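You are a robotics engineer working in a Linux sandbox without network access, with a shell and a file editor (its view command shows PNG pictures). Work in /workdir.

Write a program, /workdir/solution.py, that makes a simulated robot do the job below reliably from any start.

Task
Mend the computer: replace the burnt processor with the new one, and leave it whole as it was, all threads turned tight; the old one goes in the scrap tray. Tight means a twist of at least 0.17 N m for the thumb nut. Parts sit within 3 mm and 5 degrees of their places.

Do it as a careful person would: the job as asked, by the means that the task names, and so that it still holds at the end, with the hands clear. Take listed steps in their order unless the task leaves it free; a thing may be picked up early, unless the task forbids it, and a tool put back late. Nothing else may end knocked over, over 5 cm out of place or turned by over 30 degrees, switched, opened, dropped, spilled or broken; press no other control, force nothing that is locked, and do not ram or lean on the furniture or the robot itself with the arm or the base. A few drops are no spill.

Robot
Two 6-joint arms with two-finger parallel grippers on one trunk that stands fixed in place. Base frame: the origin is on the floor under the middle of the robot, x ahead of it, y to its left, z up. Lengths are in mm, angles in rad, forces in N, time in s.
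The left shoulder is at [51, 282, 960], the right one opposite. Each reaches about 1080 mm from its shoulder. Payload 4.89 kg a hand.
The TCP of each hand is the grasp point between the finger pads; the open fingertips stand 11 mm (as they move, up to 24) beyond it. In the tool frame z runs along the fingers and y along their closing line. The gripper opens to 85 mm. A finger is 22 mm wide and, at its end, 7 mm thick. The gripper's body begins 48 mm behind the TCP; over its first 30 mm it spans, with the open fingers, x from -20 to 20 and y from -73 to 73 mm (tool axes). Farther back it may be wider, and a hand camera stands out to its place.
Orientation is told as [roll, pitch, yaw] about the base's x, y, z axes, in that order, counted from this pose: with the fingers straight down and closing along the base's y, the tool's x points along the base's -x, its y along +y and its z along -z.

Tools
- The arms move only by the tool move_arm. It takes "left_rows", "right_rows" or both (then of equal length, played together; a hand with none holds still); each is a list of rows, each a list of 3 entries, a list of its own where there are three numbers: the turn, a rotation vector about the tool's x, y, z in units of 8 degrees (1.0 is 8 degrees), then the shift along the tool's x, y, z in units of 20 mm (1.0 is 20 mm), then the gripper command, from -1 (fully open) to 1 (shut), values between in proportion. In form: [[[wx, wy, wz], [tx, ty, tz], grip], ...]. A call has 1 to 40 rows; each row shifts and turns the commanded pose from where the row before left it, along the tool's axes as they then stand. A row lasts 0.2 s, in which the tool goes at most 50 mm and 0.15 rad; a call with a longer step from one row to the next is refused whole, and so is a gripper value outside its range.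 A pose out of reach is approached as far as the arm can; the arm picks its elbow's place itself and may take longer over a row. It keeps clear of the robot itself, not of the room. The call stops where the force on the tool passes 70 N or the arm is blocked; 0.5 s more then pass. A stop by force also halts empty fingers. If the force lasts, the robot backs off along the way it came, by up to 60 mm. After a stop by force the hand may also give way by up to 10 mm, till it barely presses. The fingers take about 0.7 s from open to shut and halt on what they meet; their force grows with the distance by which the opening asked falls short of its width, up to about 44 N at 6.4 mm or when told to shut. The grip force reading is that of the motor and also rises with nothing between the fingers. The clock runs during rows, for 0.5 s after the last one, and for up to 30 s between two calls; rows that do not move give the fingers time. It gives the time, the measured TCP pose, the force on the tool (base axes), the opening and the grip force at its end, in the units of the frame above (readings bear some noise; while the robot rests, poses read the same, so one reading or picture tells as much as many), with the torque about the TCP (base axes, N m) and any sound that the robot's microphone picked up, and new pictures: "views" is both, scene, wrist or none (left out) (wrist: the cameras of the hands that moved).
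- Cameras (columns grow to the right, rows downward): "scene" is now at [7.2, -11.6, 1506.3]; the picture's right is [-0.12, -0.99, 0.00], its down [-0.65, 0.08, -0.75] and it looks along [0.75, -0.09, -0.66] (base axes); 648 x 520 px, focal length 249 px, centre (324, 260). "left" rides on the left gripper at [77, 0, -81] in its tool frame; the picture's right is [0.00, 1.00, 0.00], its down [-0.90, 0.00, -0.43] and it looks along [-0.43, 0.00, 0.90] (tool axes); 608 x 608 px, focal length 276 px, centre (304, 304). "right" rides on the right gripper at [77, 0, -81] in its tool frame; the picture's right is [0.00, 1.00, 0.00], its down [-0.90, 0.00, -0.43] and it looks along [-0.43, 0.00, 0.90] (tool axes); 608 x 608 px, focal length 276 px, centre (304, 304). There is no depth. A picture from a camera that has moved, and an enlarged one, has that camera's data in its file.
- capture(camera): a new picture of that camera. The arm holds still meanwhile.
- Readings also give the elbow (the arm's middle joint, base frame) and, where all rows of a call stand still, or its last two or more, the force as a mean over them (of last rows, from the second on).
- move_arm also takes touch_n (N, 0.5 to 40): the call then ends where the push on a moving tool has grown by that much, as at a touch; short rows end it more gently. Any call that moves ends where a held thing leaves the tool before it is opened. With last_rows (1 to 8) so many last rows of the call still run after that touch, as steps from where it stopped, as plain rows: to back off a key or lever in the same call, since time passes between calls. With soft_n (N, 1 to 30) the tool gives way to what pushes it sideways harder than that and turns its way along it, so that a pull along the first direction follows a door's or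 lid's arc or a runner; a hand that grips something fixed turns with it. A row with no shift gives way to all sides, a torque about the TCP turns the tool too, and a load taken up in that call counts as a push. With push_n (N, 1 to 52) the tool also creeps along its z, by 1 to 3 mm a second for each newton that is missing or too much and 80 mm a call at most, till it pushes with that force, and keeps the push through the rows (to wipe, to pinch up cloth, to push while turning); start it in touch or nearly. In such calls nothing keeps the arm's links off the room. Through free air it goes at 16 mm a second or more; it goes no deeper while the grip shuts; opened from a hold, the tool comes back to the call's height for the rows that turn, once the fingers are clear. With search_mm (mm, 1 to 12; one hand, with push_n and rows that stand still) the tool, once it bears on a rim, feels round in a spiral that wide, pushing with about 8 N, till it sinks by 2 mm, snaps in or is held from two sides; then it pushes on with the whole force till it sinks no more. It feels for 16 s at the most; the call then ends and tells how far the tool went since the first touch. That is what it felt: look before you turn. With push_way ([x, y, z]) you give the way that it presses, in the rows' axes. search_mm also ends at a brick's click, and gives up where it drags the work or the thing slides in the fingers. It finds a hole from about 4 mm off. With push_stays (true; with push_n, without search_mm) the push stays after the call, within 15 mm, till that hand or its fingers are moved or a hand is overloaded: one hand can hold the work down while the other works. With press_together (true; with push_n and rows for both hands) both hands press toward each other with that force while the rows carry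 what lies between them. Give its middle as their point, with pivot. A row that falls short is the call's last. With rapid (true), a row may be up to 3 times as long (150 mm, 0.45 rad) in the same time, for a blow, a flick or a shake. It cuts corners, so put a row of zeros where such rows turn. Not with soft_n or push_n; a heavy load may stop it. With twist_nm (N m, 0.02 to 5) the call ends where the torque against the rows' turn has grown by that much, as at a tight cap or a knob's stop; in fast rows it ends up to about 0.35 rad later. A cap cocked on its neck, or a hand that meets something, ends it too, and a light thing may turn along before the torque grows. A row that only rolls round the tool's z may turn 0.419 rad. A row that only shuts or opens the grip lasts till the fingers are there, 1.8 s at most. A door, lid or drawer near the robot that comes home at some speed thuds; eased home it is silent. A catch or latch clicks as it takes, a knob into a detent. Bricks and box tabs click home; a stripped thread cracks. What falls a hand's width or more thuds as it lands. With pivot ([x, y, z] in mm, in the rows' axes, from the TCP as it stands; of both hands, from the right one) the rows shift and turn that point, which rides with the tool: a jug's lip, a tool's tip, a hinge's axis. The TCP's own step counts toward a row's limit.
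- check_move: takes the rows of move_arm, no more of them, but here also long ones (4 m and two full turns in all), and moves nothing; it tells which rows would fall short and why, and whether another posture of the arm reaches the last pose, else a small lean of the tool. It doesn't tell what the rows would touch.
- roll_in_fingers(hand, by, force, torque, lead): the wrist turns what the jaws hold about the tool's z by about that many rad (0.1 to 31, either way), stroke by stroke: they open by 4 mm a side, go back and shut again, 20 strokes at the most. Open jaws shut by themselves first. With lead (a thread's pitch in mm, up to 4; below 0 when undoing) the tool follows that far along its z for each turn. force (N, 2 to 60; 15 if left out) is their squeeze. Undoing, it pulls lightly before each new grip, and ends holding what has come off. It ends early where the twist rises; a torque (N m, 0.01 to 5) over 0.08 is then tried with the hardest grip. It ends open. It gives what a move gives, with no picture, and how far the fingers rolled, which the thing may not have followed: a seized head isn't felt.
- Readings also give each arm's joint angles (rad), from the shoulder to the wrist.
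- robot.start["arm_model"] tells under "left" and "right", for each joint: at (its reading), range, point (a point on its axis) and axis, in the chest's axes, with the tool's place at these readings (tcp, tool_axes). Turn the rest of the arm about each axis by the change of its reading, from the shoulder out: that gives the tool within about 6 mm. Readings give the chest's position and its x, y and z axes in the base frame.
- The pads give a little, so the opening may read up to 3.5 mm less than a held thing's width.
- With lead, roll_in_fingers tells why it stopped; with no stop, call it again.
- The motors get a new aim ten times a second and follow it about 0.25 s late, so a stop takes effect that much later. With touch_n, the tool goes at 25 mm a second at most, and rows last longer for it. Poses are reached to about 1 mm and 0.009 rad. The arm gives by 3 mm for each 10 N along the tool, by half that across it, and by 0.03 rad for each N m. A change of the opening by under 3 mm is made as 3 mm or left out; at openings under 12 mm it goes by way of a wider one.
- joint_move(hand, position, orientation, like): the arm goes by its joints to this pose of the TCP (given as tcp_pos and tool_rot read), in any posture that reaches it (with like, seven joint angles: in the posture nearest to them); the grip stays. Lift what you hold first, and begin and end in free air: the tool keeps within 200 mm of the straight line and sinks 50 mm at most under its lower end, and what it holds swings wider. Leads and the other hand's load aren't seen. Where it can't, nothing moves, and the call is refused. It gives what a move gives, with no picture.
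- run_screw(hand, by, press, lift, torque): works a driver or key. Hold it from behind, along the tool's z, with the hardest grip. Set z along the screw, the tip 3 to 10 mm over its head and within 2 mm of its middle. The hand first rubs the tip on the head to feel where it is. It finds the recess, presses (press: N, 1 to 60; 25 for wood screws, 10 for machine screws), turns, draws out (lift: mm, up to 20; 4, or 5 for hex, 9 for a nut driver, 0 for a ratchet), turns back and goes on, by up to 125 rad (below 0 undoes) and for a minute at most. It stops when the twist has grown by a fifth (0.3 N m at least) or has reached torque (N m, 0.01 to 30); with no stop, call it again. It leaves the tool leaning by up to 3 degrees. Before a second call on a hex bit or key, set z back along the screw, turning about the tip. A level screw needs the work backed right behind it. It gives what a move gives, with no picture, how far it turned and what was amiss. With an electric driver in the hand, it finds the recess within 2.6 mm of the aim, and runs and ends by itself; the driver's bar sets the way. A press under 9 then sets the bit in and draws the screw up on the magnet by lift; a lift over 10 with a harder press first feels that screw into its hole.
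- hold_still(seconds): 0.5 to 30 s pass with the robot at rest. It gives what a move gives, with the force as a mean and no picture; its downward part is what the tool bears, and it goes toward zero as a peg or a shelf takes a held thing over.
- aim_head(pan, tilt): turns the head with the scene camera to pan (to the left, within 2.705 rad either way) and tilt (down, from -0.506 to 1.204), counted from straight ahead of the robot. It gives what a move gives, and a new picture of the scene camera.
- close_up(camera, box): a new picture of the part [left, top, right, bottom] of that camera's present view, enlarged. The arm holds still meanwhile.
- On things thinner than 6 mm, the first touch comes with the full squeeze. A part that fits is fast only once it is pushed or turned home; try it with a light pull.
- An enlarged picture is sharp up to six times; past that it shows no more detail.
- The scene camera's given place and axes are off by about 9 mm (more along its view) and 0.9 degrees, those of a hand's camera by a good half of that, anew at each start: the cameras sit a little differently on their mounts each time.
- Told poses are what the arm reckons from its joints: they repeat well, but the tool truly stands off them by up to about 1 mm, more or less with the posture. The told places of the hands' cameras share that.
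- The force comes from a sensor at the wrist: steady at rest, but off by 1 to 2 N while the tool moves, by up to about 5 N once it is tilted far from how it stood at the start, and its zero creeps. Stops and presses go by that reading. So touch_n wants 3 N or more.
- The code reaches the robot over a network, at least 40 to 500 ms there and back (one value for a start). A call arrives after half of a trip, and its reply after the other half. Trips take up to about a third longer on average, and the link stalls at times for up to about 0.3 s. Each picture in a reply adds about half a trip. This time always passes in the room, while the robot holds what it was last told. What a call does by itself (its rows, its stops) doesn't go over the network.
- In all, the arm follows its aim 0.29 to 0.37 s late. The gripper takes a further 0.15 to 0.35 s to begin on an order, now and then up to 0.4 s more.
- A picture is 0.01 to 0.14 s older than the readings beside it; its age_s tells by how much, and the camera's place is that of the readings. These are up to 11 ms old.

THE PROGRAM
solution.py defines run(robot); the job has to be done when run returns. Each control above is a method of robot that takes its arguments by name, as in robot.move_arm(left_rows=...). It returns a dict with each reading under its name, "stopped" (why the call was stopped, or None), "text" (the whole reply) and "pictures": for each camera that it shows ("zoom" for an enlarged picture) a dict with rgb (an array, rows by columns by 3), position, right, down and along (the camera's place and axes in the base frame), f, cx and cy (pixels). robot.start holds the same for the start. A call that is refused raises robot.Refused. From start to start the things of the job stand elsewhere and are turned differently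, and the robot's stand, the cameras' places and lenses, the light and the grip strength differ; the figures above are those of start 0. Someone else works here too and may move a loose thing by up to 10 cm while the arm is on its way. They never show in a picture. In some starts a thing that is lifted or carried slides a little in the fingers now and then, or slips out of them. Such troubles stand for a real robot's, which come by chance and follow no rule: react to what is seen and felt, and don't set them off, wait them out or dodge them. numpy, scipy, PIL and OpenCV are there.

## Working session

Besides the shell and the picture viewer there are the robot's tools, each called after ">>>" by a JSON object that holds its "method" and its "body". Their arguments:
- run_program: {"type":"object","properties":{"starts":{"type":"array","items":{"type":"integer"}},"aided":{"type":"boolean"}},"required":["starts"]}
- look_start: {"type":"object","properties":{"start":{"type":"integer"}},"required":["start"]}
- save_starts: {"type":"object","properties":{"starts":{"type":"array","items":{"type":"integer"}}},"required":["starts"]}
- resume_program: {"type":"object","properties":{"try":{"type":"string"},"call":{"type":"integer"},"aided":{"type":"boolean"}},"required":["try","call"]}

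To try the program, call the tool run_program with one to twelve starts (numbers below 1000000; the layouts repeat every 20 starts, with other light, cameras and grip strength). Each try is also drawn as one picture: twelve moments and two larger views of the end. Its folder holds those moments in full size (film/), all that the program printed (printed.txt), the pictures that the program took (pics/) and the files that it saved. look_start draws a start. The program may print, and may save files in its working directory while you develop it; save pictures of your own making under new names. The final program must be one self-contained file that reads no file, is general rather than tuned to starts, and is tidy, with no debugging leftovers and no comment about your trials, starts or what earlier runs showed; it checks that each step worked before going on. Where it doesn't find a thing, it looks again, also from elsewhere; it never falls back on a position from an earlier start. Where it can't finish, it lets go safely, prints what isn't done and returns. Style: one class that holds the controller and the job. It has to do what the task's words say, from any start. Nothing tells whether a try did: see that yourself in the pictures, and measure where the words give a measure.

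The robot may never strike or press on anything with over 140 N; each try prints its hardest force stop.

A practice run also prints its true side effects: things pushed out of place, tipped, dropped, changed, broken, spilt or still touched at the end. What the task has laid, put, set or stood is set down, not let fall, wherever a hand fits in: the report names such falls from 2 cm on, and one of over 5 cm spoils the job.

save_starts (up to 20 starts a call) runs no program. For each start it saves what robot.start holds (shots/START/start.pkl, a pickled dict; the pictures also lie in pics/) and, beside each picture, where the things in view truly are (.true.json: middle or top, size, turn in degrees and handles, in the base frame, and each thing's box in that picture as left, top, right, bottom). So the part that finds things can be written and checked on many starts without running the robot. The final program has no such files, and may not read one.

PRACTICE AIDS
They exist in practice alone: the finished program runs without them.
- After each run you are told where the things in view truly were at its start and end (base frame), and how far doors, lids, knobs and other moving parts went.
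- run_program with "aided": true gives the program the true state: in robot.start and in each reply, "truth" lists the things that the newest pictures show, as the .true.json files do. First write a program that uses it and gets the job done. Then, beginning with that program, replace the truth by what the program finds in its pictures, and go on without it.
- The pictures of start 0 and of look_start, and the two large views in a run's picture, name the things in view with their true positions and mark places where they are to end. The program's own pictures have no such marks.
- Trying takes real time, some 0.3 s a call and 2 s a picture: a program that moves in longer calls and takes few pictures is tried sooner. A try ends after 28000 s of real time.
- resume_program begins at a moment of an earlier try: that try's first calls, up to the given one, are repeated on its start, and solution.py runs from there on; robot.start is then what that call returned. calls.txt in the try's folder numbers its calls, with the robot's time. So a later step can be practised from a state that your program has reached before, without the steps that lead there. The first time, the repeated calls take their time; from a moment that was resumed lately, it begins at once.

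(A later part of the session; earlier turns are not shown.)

View /tmp/all.png

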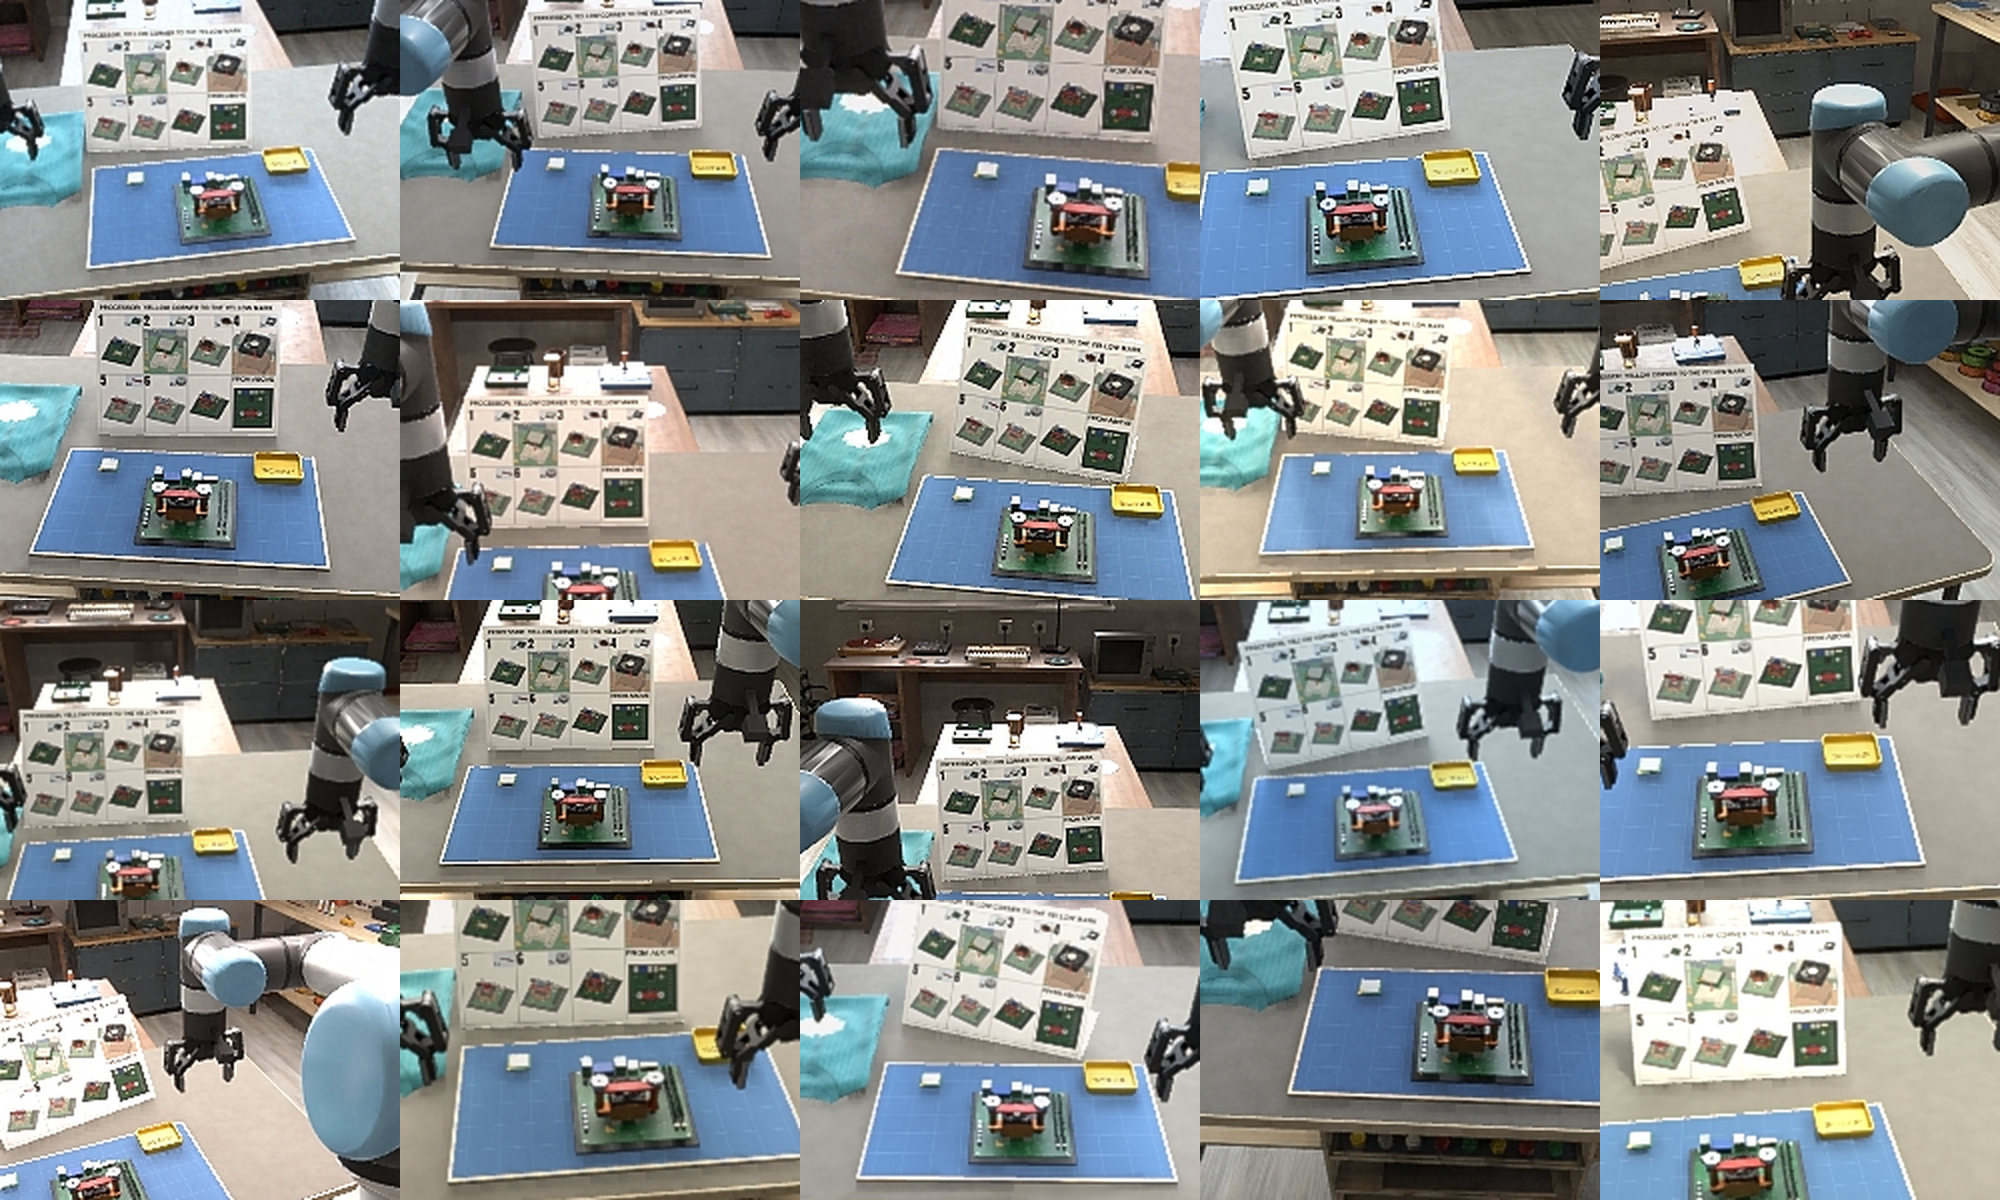

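```bash
mkdir -p /workdir/dev; cd /workdir; cat > dev/lib.py <<'EOF'
import numpy as np, cv2, json, pickle
from scipy.spatial.transform import Rotation as Rot
from PIL import Image
R0=np.diag([-1.,1,-1])
def rpy(r,p,y): return Rot.from_euler('xyz',[r,p,y]).as_matrix()@R0
class Dev:
    def __init__(s,robot):
        s.r=robot; s.last=robot.start; s.grip={'left':-1,'right':-1}; s.n=0
    def pose(s,h):
        return np.array(s.last[h+'_tcp_pos'],float), rpy(*s.last[h+'_tool_rot'])
    def rows(s,h,p,R,g=None,step=40,astep=0.14):
        p0,Rc=s.pose(h)
        if g is None: g=s.grip[h]
        p=np.array(p,float)
        rv=Rot.from_matrix(Rc.T@R).as_rotvec()
        n=int(max(1,np.ceil(np.linalg.norm(p-p0)/step),np.ceil(np.linalg.norm(rv)/astep)))
        out=[]
        for i in range(n):
            d=Rc.T@((p-p0)/n)
            out.append([list(map(float,rv/n/np.radians(8))),list(map(float,d/20)),float(g)])
            Rc=Rc@Rot.from_rotvec(rv/n).as_matrix()
        return out
    def go(s,h,p,R=None,g=None,step=40,pad=0,tag='',**kw):
        if R is None: R=s.pose(h)[1]
        if g is not None: s.grip[h]=g
        rows=s.rows(h,p,R,g,step)
        rows+= [[[0,0,0],[0,0,0],float(s.grip[h])]]*pad
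        s.last=s.r.move_arm(**{h+'_rows':rows},**kw)
        s.show(h,tag+' go %s'%np.round(p,1))
        return s.last
    def show(s,h,tag):
        l=s.last
        print(tag,'| t',l['t'],'pos',l[h+'_tcp_pos'],'rot',l[h+'_tool_rot'],'F',l[h+'_ft_force'],'T',l[h+'_wrist_torque'],'open',l[h+'_opening'],'gf',l[h+'_grip_force'],'stop',l['stopped'])
        extra=[x for x in l['text'].split('\n') if not x.startswith(('left_','right_','t:','chest','head pan'))]
        if extra: print('     ',extra)
    def setgrip(s,h,g,n=1,tag=''):
        s.grip[h]=g
        s.last=s.r.move_arm(**{h+'_rows':[[[0,0,0],[0,0,0],float(g)]]*n})
        s.show(h,tag+' grip %.2f'%g)
    def save(s,pic,name,truth=None):
        Image.fromarray(pic['rgb']).save(name+'.png')
        d={k:(v.tolist() if hasattr(v,'tolist') else v) for k,v in pic.items() if k!='rgb'}
        d['state']={k:v for k,v in s.last.items() if k.startswith(('left_','right_'))}
        if truth is not None: d['truth']=truth
        json.dump(d,open(name+'.json','w'))
    def snap(s,cam,name,box=None):
        r=s.r.capture(camera=cam) if box is None else s.r.close_up(camera=cam,box=[int(b) for b in box])
        pic=r['pictures'][cam if box is None else 'zoom']
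        s.save(pic,name,r.get('truth'))
        s.reply=r
        return pic
def proj(pic,P):
    d=np.array(P,float)-np.array(pic['position'])
    z=d@np.array(pic['along'])
    return np.stack([pic['cx']+pic['f']*(d@np.array(pic['right']))/z, pic['cy']+pic['f']*(d@np.array(pic['down']))/z],-1)
def boxat(pic,P,half):
    u,v=proj(pic,P); return [u-half,v-half,u+half,v+half]
EOF
cat > dev/e1.py <<'EOF'
def run(robot):
    d=Dev(robot)
    print(robot.start.keys()); print(robot.start.get('truth'))
    r=robot.aim_head(pan=-0.05,tilt=0.6); print(r['text'])
    pic=r['pictures']['scene']; d.save(pic,'a_scene')
    d.snap('scene','a_manual',boxat(pic,[1130,-30,860],54))
    print(d.reply.keys(), d.reply['text'])
    C=np.array([755,-120,800.])
    d.go('right',C+[0,0,120],rpy(0,0,0))
    p=d.snap('right','b_top')
    d.snap('right','b_top_z',boxat(p,C,100))
    d.go('right',C+[60,0,110],rpy(0,0.44,0))
    p=d.snap('right','c_top')
    d.snap('right','c_top_z',boxat(p,C,120))
    d.go('right',C+[-110,0,40],rpy(0,-0.6,0))
    p=d.snap('right','d_front')
    d.snap('right','d_front_z',boxat(p,C,120))
    d.go('right',C+[-50,0,150],rpy(0,0,0))
    d.go('right',C+[0,-110,50],rpy(0,-0.6,1.57))
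    p=d.snap('right','e_side')
    d.snap('right','e_side_z',boxat(p,C,120))
    d.go('right',C+[0,-110,150],rpy(0,0,0))
    d.go('right',[930,-60,950],rpy(0,-0.7,0))
    p=d.snap('right','f_manual')
    d.go('right',[700,-300,1000],rpy(0,0,0))
    d.go('left',[920,50,850],rpy(0,0,0))
    p=d.snap('left','g_cpu')
    d.snap('left','g_cpu_z',boxat(p,[905,50,760],60))
EOF
cat dev/lib.py dev/e1.py > solution.py
```

```text
(no output)
```

>>> {"method": "run_program", "body": {"starts": [0], "aided": true}}

```text
start 0: the program ran to its end; ended at 28 s after 22 calls; force stops 0; side effects: none; picture: runs/002_start0/film.png
truly, at the start (base frame, mm): new processor middle [905.0, 50.0, 760.0], turned -90.0 degrees; copper cooler middle [755.0, -120.0, 798.0], turned -90.0 degrees; cooler fan middle [755.0, -120.0, 811.0], turned -90.0 degrees; clamp bar middle [755.0, -120.0, 821.0], turned -90.0 degrees; thumb nut middle [755.0, -78.0, 831.0], turned -90.0 degrees; thumb nut middle [755.0, -162.0, 831.0], turned -90.0 degrees; retro scrap top [915.0, -310.0, 753.0], turned -90.0 degrees
truly, at the end (base frame, mm): new processor middle [905.0, 50.0, 760.0], turned -90.0 degrees; copper cooler middle [755.0, -120.0, 798.0], turned -90.0 degrees; cooler fan middle [755.0, -120.0, 811.0], turned -90.0 degrees; clamp bar middle [755.0, -120.0, 821.0], turned -90.0 degrees; thumb nut middle [755.0, -78.0, 831.0], turned -90.0 degrees; thumb nut middle [755.0, -162.0, 831.0], turned -90.0 degrees; retro scrap top [915.0, -310.0, 753.0], turned -90.0 degrees; computer work board middle [815.0, -120.0, 748.0], turned -90.0 degrees; computer leaflet middle [1122.0, -48.0, 873.0], turned -95.0 degrees; computer mainboard middle [780.0, -130.0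, 791.0], turned -90.0 degrees; teal t-shirt middle [1052.0, 320.0, 751.0], its own corners (two of the hem, then the upper outer ends) [[895.0, 274.0, 749.0], [895.0, 366.0, 750.0], [997.0, 420.0, 750.0], [997.0, 219.0, 750.0]], the middle of its top edge [869.0, 320.0, 742.0], 28% lying open; scrap tray middle [915.0, -310.0, 760.0], turned -90.0 degrees
[-0.052, 0.602]
dict_keys(['stopped', 'text', '4.82 times; it has an f, cx and cy of its own', 'truth', 'pictures']) 4.82 times; it has an f, cx and cy of its own
 go [ 755. -120.  920.] | t 4.3 pos [754.5, -119.6, 920.1] rot [-0.004, 0.004, 0.0] F [0.3, -0.3, 0.0] T [0.03, 0.02, -0.01] open 85.1 gf 0.1 stop None
      ["right joints allow a turn about the tool's z of: [2.793, -3.142]"]
 go [ 815. -120.  910.] | t 6.6 pos [809.0, -119.9, 910.6] rot [0.005, 0.384, 0.004] F [-0.6, -0.9, 0.0] T [0.1, -0.07, -0.04] open 85.1 gf 0.0 stop None
      ['right hand out of reach, approached as far as the arm can: row 4 (row 4: joint 3 at its end (1 is at the shoulder); short by 7.0 mm and 0.052 rad)', "right joints allow a turn about the tool's z of: [2.793, -3.142]"]
 go [ 645. -120.  840.] | t 9.9 pos [643.7, -120.4, 841.0] rot [0.0, -0.597, -0.005] F [0.4, -0.8, 0.2] T [0.11, 0.08, 0.07] open 85.1 gf 0.1 stop None
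      ["right joints allow a turn about the tool's z of: [2.618, -3.316]"]
 go [ 705. -120.  950.] | t 12.4 pos [705.8, -119.3, 950.1] rot [0.002, 0.0, 0.002] F [-0.1, 0.0, -0.5] T [0.01, 0.0, -0.03] open 85.1 gf 0.1 stop None
      ["right joints allow a turn about the tool's z of: [2.793, -3.316]"]
 go [ 755. -230.  850.] | t 15.6 pos [754.9, -229.9, 850.5] rot [0.002, -0.599, 1.569] F [-3.3, -1.2, -0.8] T [0.18, -0.45, -0.28] open 85.1 gf 0.0 stop None
      ["right joints allow a turn about the tool's z of: [4.712, -1.222]"]
 go [ 755. -230.  950.] | t 19.6 pos [754.6, -229.8, 950.4] rot [-0.002, -0.002, 0.001] F [0.0, -0.4, 0.0] T [0.05, 0.01, -0.04] open 85.1 gf 0.0 stop None
      ["right joints allow a turn about the tool's z of: [2.967, -3.142]"]
 go [930 -60 950] | t 21.7 pos [929.4, -59.9, 949.3] rot [0.0, -0.697, -0.004] F [0.5, -0.8, 0.7] T [0.11, 0.12, 0.07] open 85.1 gf 0.1 stop None
      ["right joints allow a turn about the tool's z of: [2.793, -3.142]"]
 go [ 700 -300 1000] | t 24.5 pos [701.8, -300.9, 999.5] rot [0.0, -0.007, 0.005] F [-0.2, -0.3, -0.1] T [0.04, -0.01, -0.03] open 85.1 gf 0.1 stop None
      ["right joints allow a turn about the tool's z of: [2.967, -2.967]"]
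 go [920  50 850] | t 27.1 pos [902.8, 63.7, 860.4] rot [0.0, -0.002, 0.0] F [0.0, 0.3, 0.3] T [-0.04, 0.0, -0.01] open 85.1 gf 0.0 stop None
      ['left hand out of reach, approached as far as the arm can: row 9 (row 9: joint 3 at its end (1 is at the shoulder); short by 24.0 mm and 0.0 rad)', "left joints allow a turn about the tool's z of: [3.316, -2.793]"]
```

```bash
cd /workdir; ls -R runs/002_start0 | head -100; cat runs/002_start0/printed.txt | head -5 | cut -c1-1500; cat runs/002_start0/calls.txt | cut -c1-200
```

```text
runs/002_start0:
a_manual.json
a_manual.png
a_scene.json
a_scene.png
b_top.json
b_top.png
b_top_z.json
b_top_z.png
c_top.json
c_top.png
c_top_z.json
c_top_z.png
calls.txt
d_front.json
d_front.png
d_front_z.json
d_front_z.png
e_side.json
e_side.png
e_side_z.json
e_side_z.png
f_manual.json
f_manual.png
film
film.png
g_cpu.json
g_cpu.png
g_cpu_z.json
g_cpu_z.png
pics
printed.txt
solution.py

runs/002_start0/film:
00_0s.png
01_1s.png
02_1s.png
03_7s.png
04_7s.png
05_12s.png
06_12s.png
07_20s.png
08_20s.png
09_27s.png
10_27s.png
11_28s.png

runs/002_start0/pics:
000_left.json
000_left.png
000_right.json
000_right.png
000_scene.json
000_scene.png
001_scene.json
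001_scene.png
002_zoom.json
002_zoom.png
004_right.json
004_right.png
005_zoom.json
005_zoom.png
008_right.json
008_right.png
009_zoom.json
009_zoom.png
011_right.json
011_right.png
012_zoom.json
012_zoom.png
016_right.json
016_right.png
017_zoom.json
017_zoom.png
021_right.json
021_right.png
025_left.json
025_left.png
026_zoom.json
026_zoom.png
dict_keys(['stopped', 'text', 't', 'left_tcp_pos', 'left_tool_rot', 'left_ft_force', 'left_wrist_torque', 'left_opening', 'left_grip_force', 'left_joint angles', 'left_elbow', 'right_tcp_pos', 'right_tool_rot', 'right_ft_force', 'right_wrist_torque', 'right_opening', 'right_grip_force', 'right_joint angles', 'right_elbow', 'chest position', 'chest axes', 'head pan, tilt', 'truth', 'pictures', 'arm_model'])
[{'name': 'new processor', 'centre': [905.0, 50.0, 760.0], 'size': [40.0, 40.0, 6.0], 'yaw': -90.0, 'tilt': 0, 'foot_top_z': [757.0, 763.0]}, {'name': 'copper cooler', 'centre': [755.0, -120.0, 798.0], 'size': [100.0, 56.0, 38.0], 'yaw': -90.0, 'tilt': 0, 'foot_top_z': [779.0, 818.0]}, {'name': 'cooler fan', 'centre': [755.0, -120.0, 811.0], 'size': [50.0, 50.0, 12.0], 'yaw': -90.0, 'tilt': 0, 'foot_top_z': [805.0, 817.0]}, {'name': 'clamp bar', 'centre': [755.0, -120.0, 821.0], 'size': [104.0, 16.0, 6.0], 'yaw': -90.0, 'tilt': 0, 'foot_top_z': [818.0, 824.0]}, {'name': 'thumb nut', 'centre': [755.0, -78.0, 831.0], 'size': [25.0, 24.0, 15.0], 'yaw': -90.0, 'tilt': 0, 'foot_top_z': [824.0, 839.0]}, {'name': 'thumb nut', 'centre': [755.0, -162.0, 831.0], 'size': [25.0, 24.0, 15.0], 'yaw': -90.0, 'tilt': 0, 'foot_top_z': [824.0, 839.0]}, {'name': 'retro scrap', 'top': [915.0, -310.0, 753.0], 'size': [94.0, 79.0], 'yaw': -90.0}]
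t: 1.1
left_tcp_pos: [683.9, 244.1, 1017.5]
left_tool_rot: [0.0, 0.002, 0.0]
1 1.1 s aim_head
2 1.5 s close_up
3 4.3 s move_arm
4 4.4 s capture
5 4.7 s close_up
6 6.6 s move_arm
7 6.7 s capture
8 7.0 s close_up
9 9.9 s move_arm
10 10.0 s capture
11 10.3 s close_up
12 12.4 s move_arm
13 15.6 s move_arm
14 15.6 s capture
15 16.0 s close_up
16 19.6 s move_arm
17 21.7 s move_arm
18 21.7 s capture
19 24.5 s move_arm
20 27.1 s move_arm
21 27.2 s capture
22 27.5 s close_up
```

View /workdir/runs/002_start0/a_manual.png

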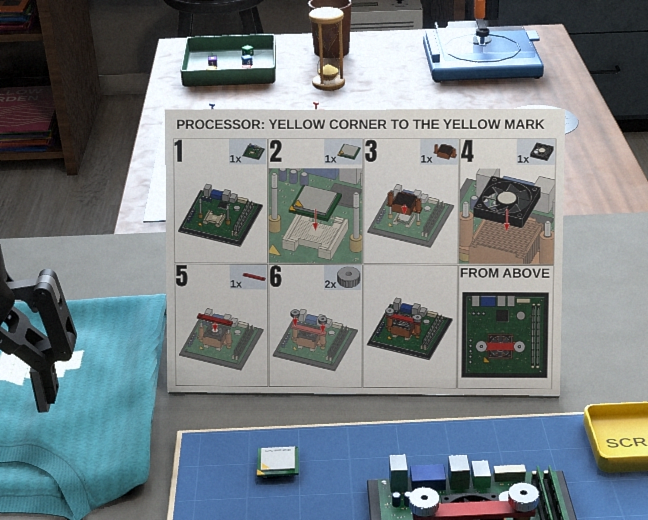

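View /workdir/runs/002_start0/f_manual.png

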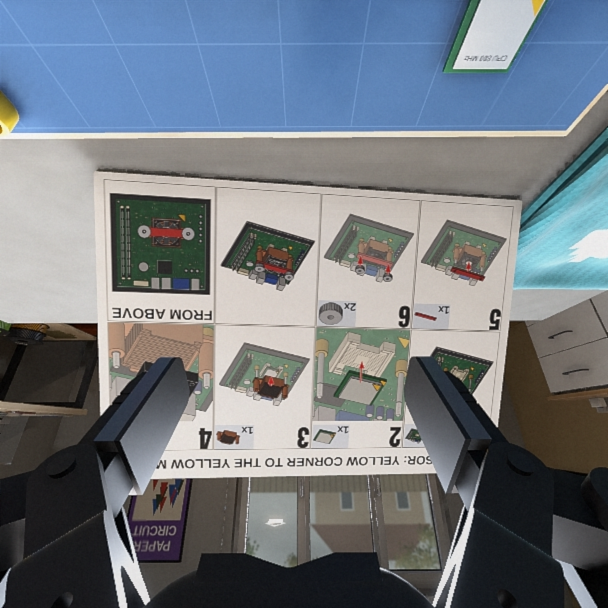

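View /workdir/runs/002_start0/b_top.png

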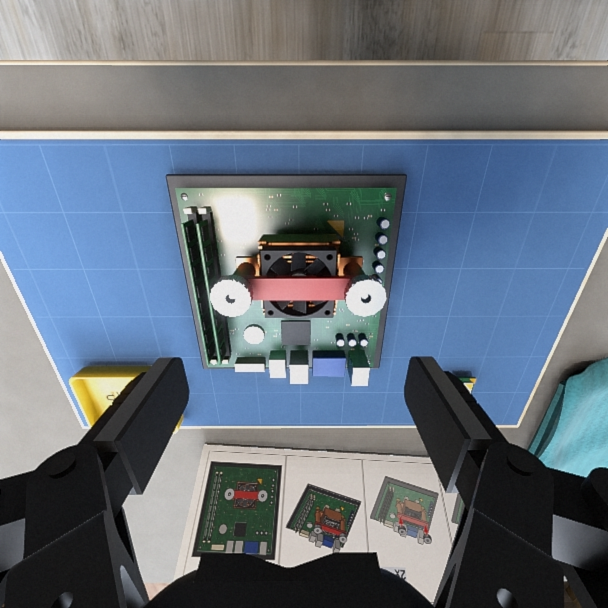

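View /workdir/runs/002_start0/b_top_z.png

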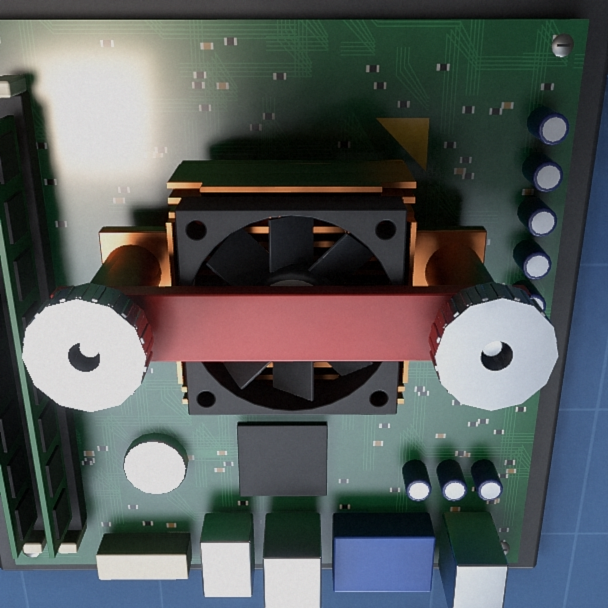

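View /workdir/runs/002_start0/c_top_z.png

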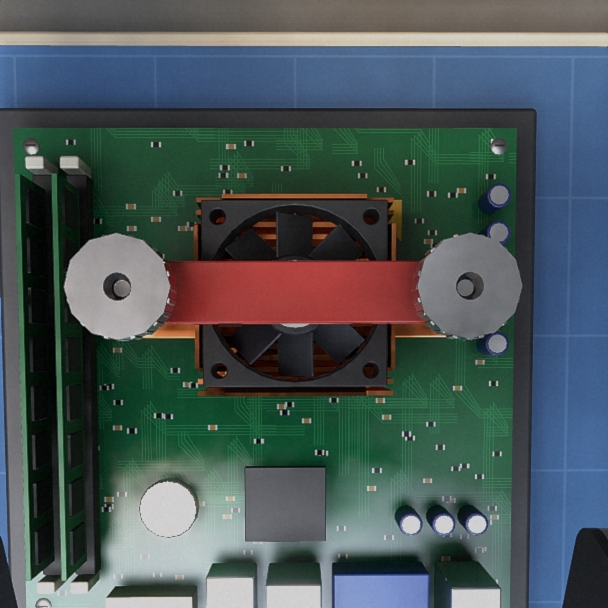

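View /workdir/runs/002_start0/d_front_z.png

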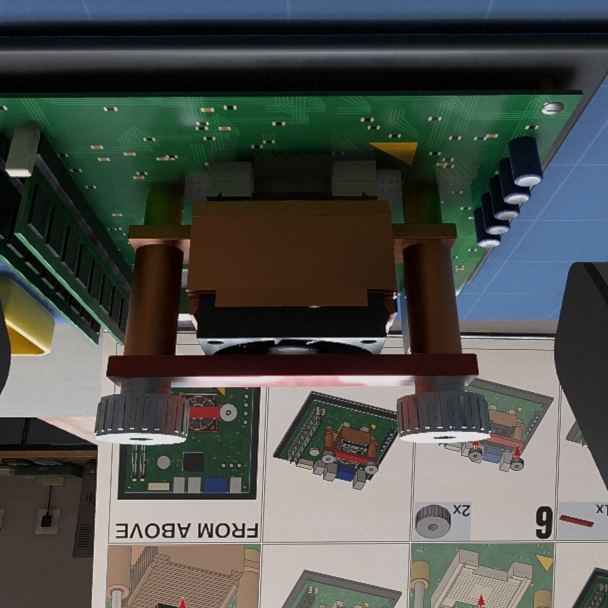

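View /workdir/runs/002_start0/e_side_z.png

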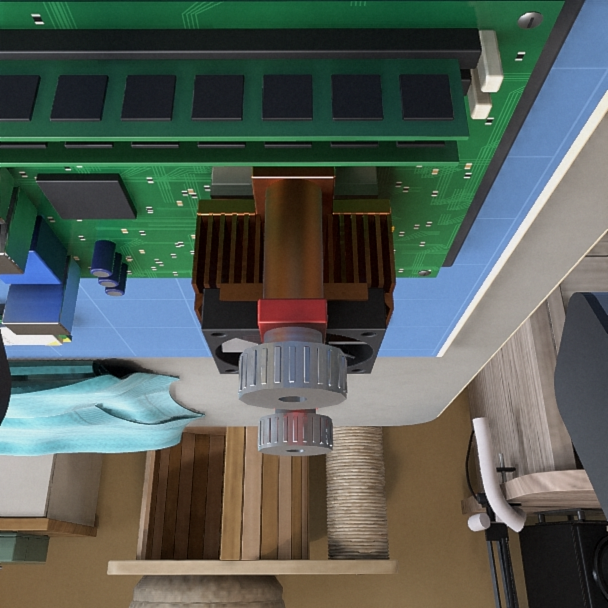

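View /workdir/runs/002_start0/g_cpu_z.png

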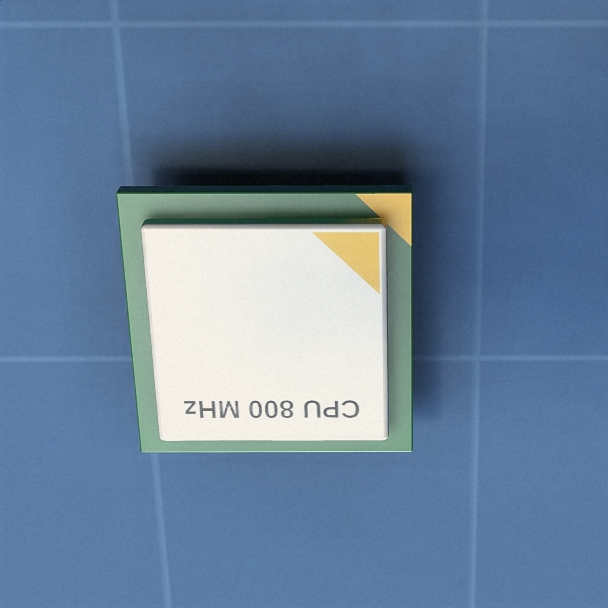

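```bash
cd /workdir; cat > dev/e2.py <<'EOF'
def G(o): return 1-2*o/85.
def tr(d,names=None):
    for t in d.last.get('truth',[]):
        if names is None or any(n in t['name'] for n in names): print('   T',{k:v for k,v in t.items() if k!='box'})
def run(robot):
    d=Dev(robot); h='right'
    R=rpy(0,0,0)
    d.go(h,[750,-310,800],R)
    for i in range(3): d.go(h,[750,-310,800],R)
    d.last=robot.hold_still(seconds=1); d.show(h,'hold')
    for k in range(4):
        d.last=robot.move_arm(right_rows=[[[0,0,0],[0.3/20,0,0],-1]]); d.show(h,'x+0.3')
    for k in range(3):
        d.last=robot.move_arm(right_rows=[[[0,0,0.02],[0,0,0],-1]]); d.show(h,'rz+0.0028')
    for o in [85,70,56,40,24,0]:
        d.go(h,[750,-310,780],R)
        d.setgrip(h,G(o))
        d.snap(h,'fing_%d'%o)
        d.go(h,[750,-310,755],R,step=1.5,touch_n=3,tag='touch %d'%o)
    d.go(h,[750,-310,900],R,g=G(40))
    R=rpy(0,0,np.pi/2)
    d.go(h,[755,-162,900],R)
    d.go(h,[755,-162,852],R)
    d.go(h,[755,-162,852],R)
    p=d.snap(h,'nut_before'); d.snap(h,'nut_before_z',[204,280,404,480])
    for k in range(2):
        d.last=robot.roll_in_fingers(hand=h,by=-12,lead=-1.0,force=25,torque=0.5); d.show(h,'roll'); 
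        d.snap(h,'nut_%d'%k,[204,280,404,480]); d.last.update(truth=d.reply['truth']); tr(d,['nut'])
EOF
cat dev/lib.py dev/e2.py > solution.py
```

```text
(no output)
```

>>> {"method": "run_program", "body": {"starts": [0], "aided": true}}

```text
start 0: the program ran to its end; ended at 180 s after 46 calls; force stops 0; side effects: none; picture: runs/003_start0/film.png
truly, at the start (base frame, mm): new processor middle [905.0, 50.0, 760.0], turned -90.0 degrees; copper cooler middle [755.0, -120.0, 798.0], turned -90.0 degrees; cooler fan middle [755.0, -120.0, 811.0], turned -90.0 degrees; clamp bar middle [755.0, -120.0, 821.0], turned -90.0 degrees; thumb nut middle [755.0, -78.0, 831.0], turned -90.0 degrees; thumb nut middle [755.0, -162.0, 831.0], turned -90.0 degrees; retro scrap top [915.0, -310.0, 753.0], turned -90.0 degrees
truly, at the end (base frame, mm): new processor middle [905.0, 50.0, 760.0], turned -90.0 degrees; copper cooler middle [755.0, -120.0, 798.0], turned -90.0 degrees; cooler fan middle [755.0, -120.0, 811.0], turned -90.0 degrees; clamp bar middle [755.0, -120.0, 821.0], turned -90.0 degrees; thumb nut middle [755.0, -78.0, 831.0], turned -90.0 degrees; thumb nut middle [755.0, -162.0, 835.0], turned -156.0 degrees; retro scrap top [915.0, -310.0, 753.0], turned -90.0 degrees; computer mainboard middle [780.0, -130.0, 791.0], turned -90.0 degrees; computer work board middle [815.0, -120.0, 748.0], turned -90.0 degrees; scrap tray middle [915.0, -310.0, 760.0], turned -90.0 degrees; computer leaflet middle [1122.0, -48.0, 873.0], turned -95.0 degrees
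op None
      ["right joints allow a turn about the tool's z of: [2.967, -2.967]"]
touch 0 go [ 750 -310  755] | t 45.2 pos [750.1, -310.3, 772.4] rot [-0.002, 0.002, 0.007] F [0.2, -0.2, 0.5] T [0.04, -0.02, 0.0] open 0.0 gf 33.8 stop stopped in row 8 (right hand): the force on the tool changed by as much as was asked; the commanded pose now lies on the row's line, as far along as the tool got
      ["right joints allow a turn about the tool's z of: [2.967, -2.967]", "stopped in row 8 (right hand): the force on the tool changed by as much as was asked; the commanded pose now lies on the row's line, as far along as the tool got"]
 go [ 750 -310  900] | t 46.7 pos [749.4, -310.2, 899.4] rot [-0.004, -0.005, -0.002] F [-0.3, -0.4, -0.5] T [0.05, -0.04, -0.03] open 40.0 gf 0.1 stop None
      ["right joints allow a turn about the tool's z of: [2.967, -2.967]"]
 go [ 755 -162  900] | t 49.8 pos [755.2, -161.4, 901.2] rot [0.0, -0.002, 1.567] F [-0.3, -0.7, -0.2] T [0.11, -0.06, -0.01] open 40.0 gf 0.1 stop None
      ["right joints allow a turn about the tool's z of: [4.363, -1.571]"]
 go [ 755 -162  852] | t 50.9 pos [755.3, -162.0, 851.4] rot [0.002, -0.003, 1.574] F [0.0, 0.1, -0.1] T [0.0, 0.02, -0.01] open 40.0 gf 0.0 stop None
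      ["right joints allow a turn about the tool's z of: [4.363, -1.571]"]
 go [ 755 -162  852] | t 51.9 pos [754.7, -162.3, 852.5] rot [0.0, -0.003, 1.574] F [0.1, -0.3, -0.1] T [0.04, 0.03, -0.02] open 40.0 gf 0.0 stop None
      ["right joints allow a turn about the tool's z of: [4.363, -1.571]"]
roll | t 115.0 pos [754.2, -161.9, 854.0] rot [0.007, -0.005, 1.005] F [0.0, -0.4, -0.2] T [0.06, 0.01, -0.03] open 36.1 gf 0.1 stop None
      ['fingers rolled: -12.008', 'strokes: 5']
   T {'name': 'thumb nut', 'centre': [755.0, -78.0, 831.0], 'size': [25.0, 24.0, 15.0], 'yaw': -90.0, 'tilt': 0, 'foot_top_z': [824.0, 839.0]}
   T {'name': 'thumb nut', 'centre': [755.0, -162.0, 833.0], 'size': [25.0, 24.0, 15.0], 'yaw': -123.0, 'tilt': 0, 'foot_top_z': [825.0, 840.0]}
roll | t 180.2 pos [754.1, -162.1, 856.3] rot [0.019, -0.002, 0.433] F [-0.3, -0.5, -0.5] T [0.06, -0.05, -0.02] open 36.1 gf 0.0 stop None
      ['fingers rolled: -12.008', 'strokes: 6']
   T {'name': 'thumb nut', 'centre': [755.0, -78.0, 831.0], 'size': [25.0, 24.0, 15.0], 'yaw': -90.0, 'tilt': 0, 'foot_top_z': [824.0, 839.0]}
   T {'name': 'thumb nut', 'centre': [755.0, -162.0, 835.0], 'size': [25.0, 24.0, 15.0], 'yaw': -156.0, 'tilt': 0, 'foot_top_z': [827.0, 842.0]}
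```

```bash
cd /workdir; grep -v "joints allow" runs/003_start0/printed.txt | cut -c1-200 | head -32; cat > dev/mont.py <<'EOF'
import sys
from PIL import Image, ImageDraw
def mont(files,out='/tmp/m.png',w=450,cols=4):
    ims=[Image.open(f).convert('RGB') for f in files]
    h=max(int(w*i.height/i.width) for i in ims)
    cols=min(cols,len(ims))
    M=Image.new('RGB',(cols*w,((len(ims)+cols-1)//cols)*h))
    for k,(i,f) in enumerate(zip(ims,files)):
        i=i.resize((w,int(w*i.height/i.width)),Image.LANCZOS)
        ImageDraw.Draw(i).text((3,3),'/'.join(f.split('/')[-2:]),fill=(255,255,0))
        M.paste(i,((k%cols)*w,(k//cols)*h))
    M.save(out)
if __name__=='__main__':
    mont(sys.argv[3:],w=int(sys.argv[1]),cols=int(sys.argv[2]))
EOF
r=runs/003_start0; python3 dev/mont.py 400 4 $r/fing_85.png $r/fing_56.png $r/fing_24.png $r/fing_0.png $r/nut_before.png $r/nut_before_z.png $r/nut_0.png $r/nut_1.png
```

```text
 go [ 750 -310  800] | t 2.7 pos [749.8, -309.8, 799.6] rot [-0.002, 0.005, 0.002] F [0.1, -0.1, -0.5] T [0.01, 0.0, 0.01] open 85.1 gf 0.1 stop None
 go [ 750 -310  800] | t 3.7 pos [750.7, -310.0, 800.5] rot [0.007, -0.007, 0.001] F [-0.4, -0.3, -0.1] T [0.05, -0.04, -0.01] open 85.1 gf 0.0 stop None
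 go [ 750 -310  800] | t 4.6 pos [749.6, -309.8, 799.3] rot [-0.002, 0.002, 0.0] F [-0.4, 0.2, 0.0] T [-0.04, -0.06, -0.02] open 85.1 gf 0.0 stop None
 go [ 750 -310  800] | t 5.5 pos [749.6, -309.9, 800.6] rot [-0.002, 0.002, 0.0] F [-0.1, 0.0, 0.1] T [0.01, -0.01, -0.02] open 85.1 gf 0.0 stop None
hold | t 7.1 pos [749.6, -309.9, 800.5] rot [-0.002, 0.002, 0.0] F [-0.3, -0.1, 0.0] T [0.02, -0.04, -0.01] open 85.1 gf 0.0 stop None
x+0.3 | t 8.0 pos [749.6, -309.9, 800.5] rot [-0.002, 0.002, 0.0] F [-0.1, 0.1, -0.4] T [-0.02, -0.01, -0.01] open 85.1 gf 0.2 stop None
x+0.3 | t 8.9 pos [749.6, -309.9, 800.5] rot [-0.002, 0.002, 0.0] F [-0.4, 0.1, -0.5] T [0.0, -0.05, -0.02] open 85.1 gf 0.0 stop None
x+0.3 | t 9.8 pos [749.6, -309.9, 800.5] rot [-0.002, 0.002, 0.0] F [-0.2, -0.2, -0.7] T [0.03, -0.03, -0.01] open 85.1 gf 0.1 stop None
x+0.3 | t 10.7 pos [748.7, -309.5, 800.6] rot [-0.002, 0.002, 0.0] F [0.2, -0.5, 0.1] T [0.07, 0.02, -0.02] open 85.1 gf 0.0 stop None
rz+0.0028 | t 11.7 pos [748.7, -309.5, 800.6] rot [-0.002, 0.001, -0.009] F [-0.2, 0.0, -0.2] T [0.0, -0.02, -0.02] open 85.1 gf 0.0 stop None
rz+0.0028 | t 12.6 pos [748.7, -309.5, 800.6] rot [-0.002, 0.001, -0.009] F [-0.5, -0.4, -0.2] T [0.04, -0.06, -0.02] open 85.1 gf 0.1 stop None
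rz+0.0028 | t 13.5 pos [748.7, -309.5, 800.6] rot [-0.002, 0.001, -0.009] F [0.0, -0.2, -0.2] T [0.03, 0.01, -0.02] open 85.1 gf 0.1 stop None
 go [ 750 -310  780] | t 14.4 pos [750.0, -311.1, 779.6] rot [-0.002, 0.002, 0.002] F [0.1, -0.3, 0.0] T [0.03, 0.01, -0.01] open 85.1 gf 0.1 stop None
 grip -1.00 | t 15.3 pos [749.9, -311.1, 779.7] rot [-0.002, 0.0, 0.0] F [0.2, -0.4, 0.4] T [0.05, 0.04, 0.0] open 85.1 gf 0.0 stop None
touch 85 go [ 750 -310  755] | t 19.6 pos [750.2, -308.6, 758.8] rot [-0.002, 0.002, 0.0] F [-0.2, 0.0, 1.2] T [-0.01, 0.0, -0.02] open 85.1 gf 0.2 stop stopped in row 17 (right hand): the force on th
 go [ 750 -310  780] | t 20.6 pos [750.0, -310.6, 780.0] rot [0.004, -0.002, 0.002] F [0.3, 0.1, -0.8] T [0.01, 0.05, -0.04] open 85.1 gf 0.1 stop None
 grip -0.65 | t 21.9 pos [750.1, -310.6, 780.5] rot [0.007, -0.004, 0.002] F [0.1, 0.0, -0.4] T [-0.01, 0.01, -0.04] open 70.3 gf 0.0 stop None
touch 70 go [ 750 -310  755] | t 25.6 pos [750.0, -310.4, 764.4] rot [-0.001, -0.002, 0.002] F [-0.1, 0.1, 0.4] T [0.0, 0.0, -0.01] open 70.3 gf 0.3 stop stopped in row 14 (right hand): the force on t
 go [ 750 -310  780] | t 26.5 pos [749.6, -310.4, 779.8] rot [-0.002, -0.004, -0.008] F [0.1, -0.2, -0.5] T [0.03, 0.02, -0.02] open 70.3 gf 0.0 stop None
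 grip -0.32 | t 27.8 pos [749.6, -310.4, 779.9] rot [-0.002, -0.002, -0.007] F [0.3, -0.1, -0.3] T [0.02, 0.05, -0.01] open 56.3 gf 0.1 stop None
touch 56 go [ 750 -310  755] | t 30.9 pos [749.8, -310.2, 768.1] rot [-0.002, 0.003, -0.002] F [-0.2, -0.3, 1.4] T [0.04, 0.01, -0.01] open 56.3 gf 0.3 stop stopped in row 11 (right hand): the force o
 go [ 750 -310  780] | t 31.8 pos [750.0, -310.4, 779.7] rot [0.005, 0.002, -0.002] F [-0.4, 0.1, -0.1] T [-0.02, -0.04, -0.03] open 56.3 gf 0.0 stop None
 grip 0.06 | t 33.1 pos [750.0, -310.4, 779.9] rot [0.007, 0.0, -0.002] F [0.1, 0.0, -0.5] T [-0.01, 0.03, -0.04] open 40.3 gf 0.1 stop None
touch 40 go [ 750 -310  755] | t 35.7 pos [749.9, -309.4, 771.1] rot [0.007, 0.0, -0.002] F [-0.5, 0.1, 0.7] T [0.0, -0.08, -0.01] open 40.3 gf 0.1 stop stopped in row 8 (right hand): the force on the
 go [ 750 -310  780] | t 36.6 pos [749.9, -310.4, 780.0] rot [-0.002, 0.002, -0.002] F [-0.1, -0.2, -0.1] T [0.04, 0.0, -0.01] open 40.3 gf 0.2 stop None
 grip 0.44 | t 37.9 pos [750.0, -310.3, 780.1] rot [-0.001, 0.002, 0.007] F [-0.2, -0.6, -0.4] T [0.09, -0.02, -0.02] open 24.4 gf 0.2 stop None
touch 24 go [ 750 -310  755] | t 40.4 pos [750.0, -310.2, 772.2] rot [-0.002, 0.002, -0.002] F [0.3, -0.4, 1.1] T [0.07, 0.05, -0.01] open 24.4 gf 0.2 stop stopped in row 8 (right hand): the force on 
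 go [ 750 -310  780] | t 41.4 pos [749.9, -310.3, 779.4] rot [-0.002, 0.002, -0.002] F [0.1, -0.2, -0.1] T [0.03, 0.02, -0.04] open 24.4 gf 0.2 stop None
 grip 1.00 | t 42.7 pos [750.0, -310.4, 779.7] rot [-0.003, -0.007, -0.002] F [0.3, 0.2, -0.4] T [-0.02, 0.04, -0.04] open 0.0 gf 32.4 stop None
touch 0 go [ 750 -310  755] | t 45.2 pos [750.1, -310.3, 772.4] rot [-0.002, 0.002, 0.007] F [0.2, -0.2, 0.5] T [0.04, -0.02, 0.0] open 0.0 gf 33.8 stop stopped in row 8 (right hand): the force on the
 go [ 750 -310  900] | t 46.7 pos [749.4, -310.2, 899.4] rot [-0.004, -0.005, -0.002] F [-0.3, -0.4, -0.5] T [0.05, -0.04, -0.03] open 40.0 gf 0.1 stop None
 go [ 755 -162  900] | t 49.8 pos [755.2, -161.4, 901.2] rot [0.0, -0.002, 1.567] F [-0.3, -0.7, -0.2] T [0.11, -0.06, -0.01] open 40.0 gf 0.1 stop None
```

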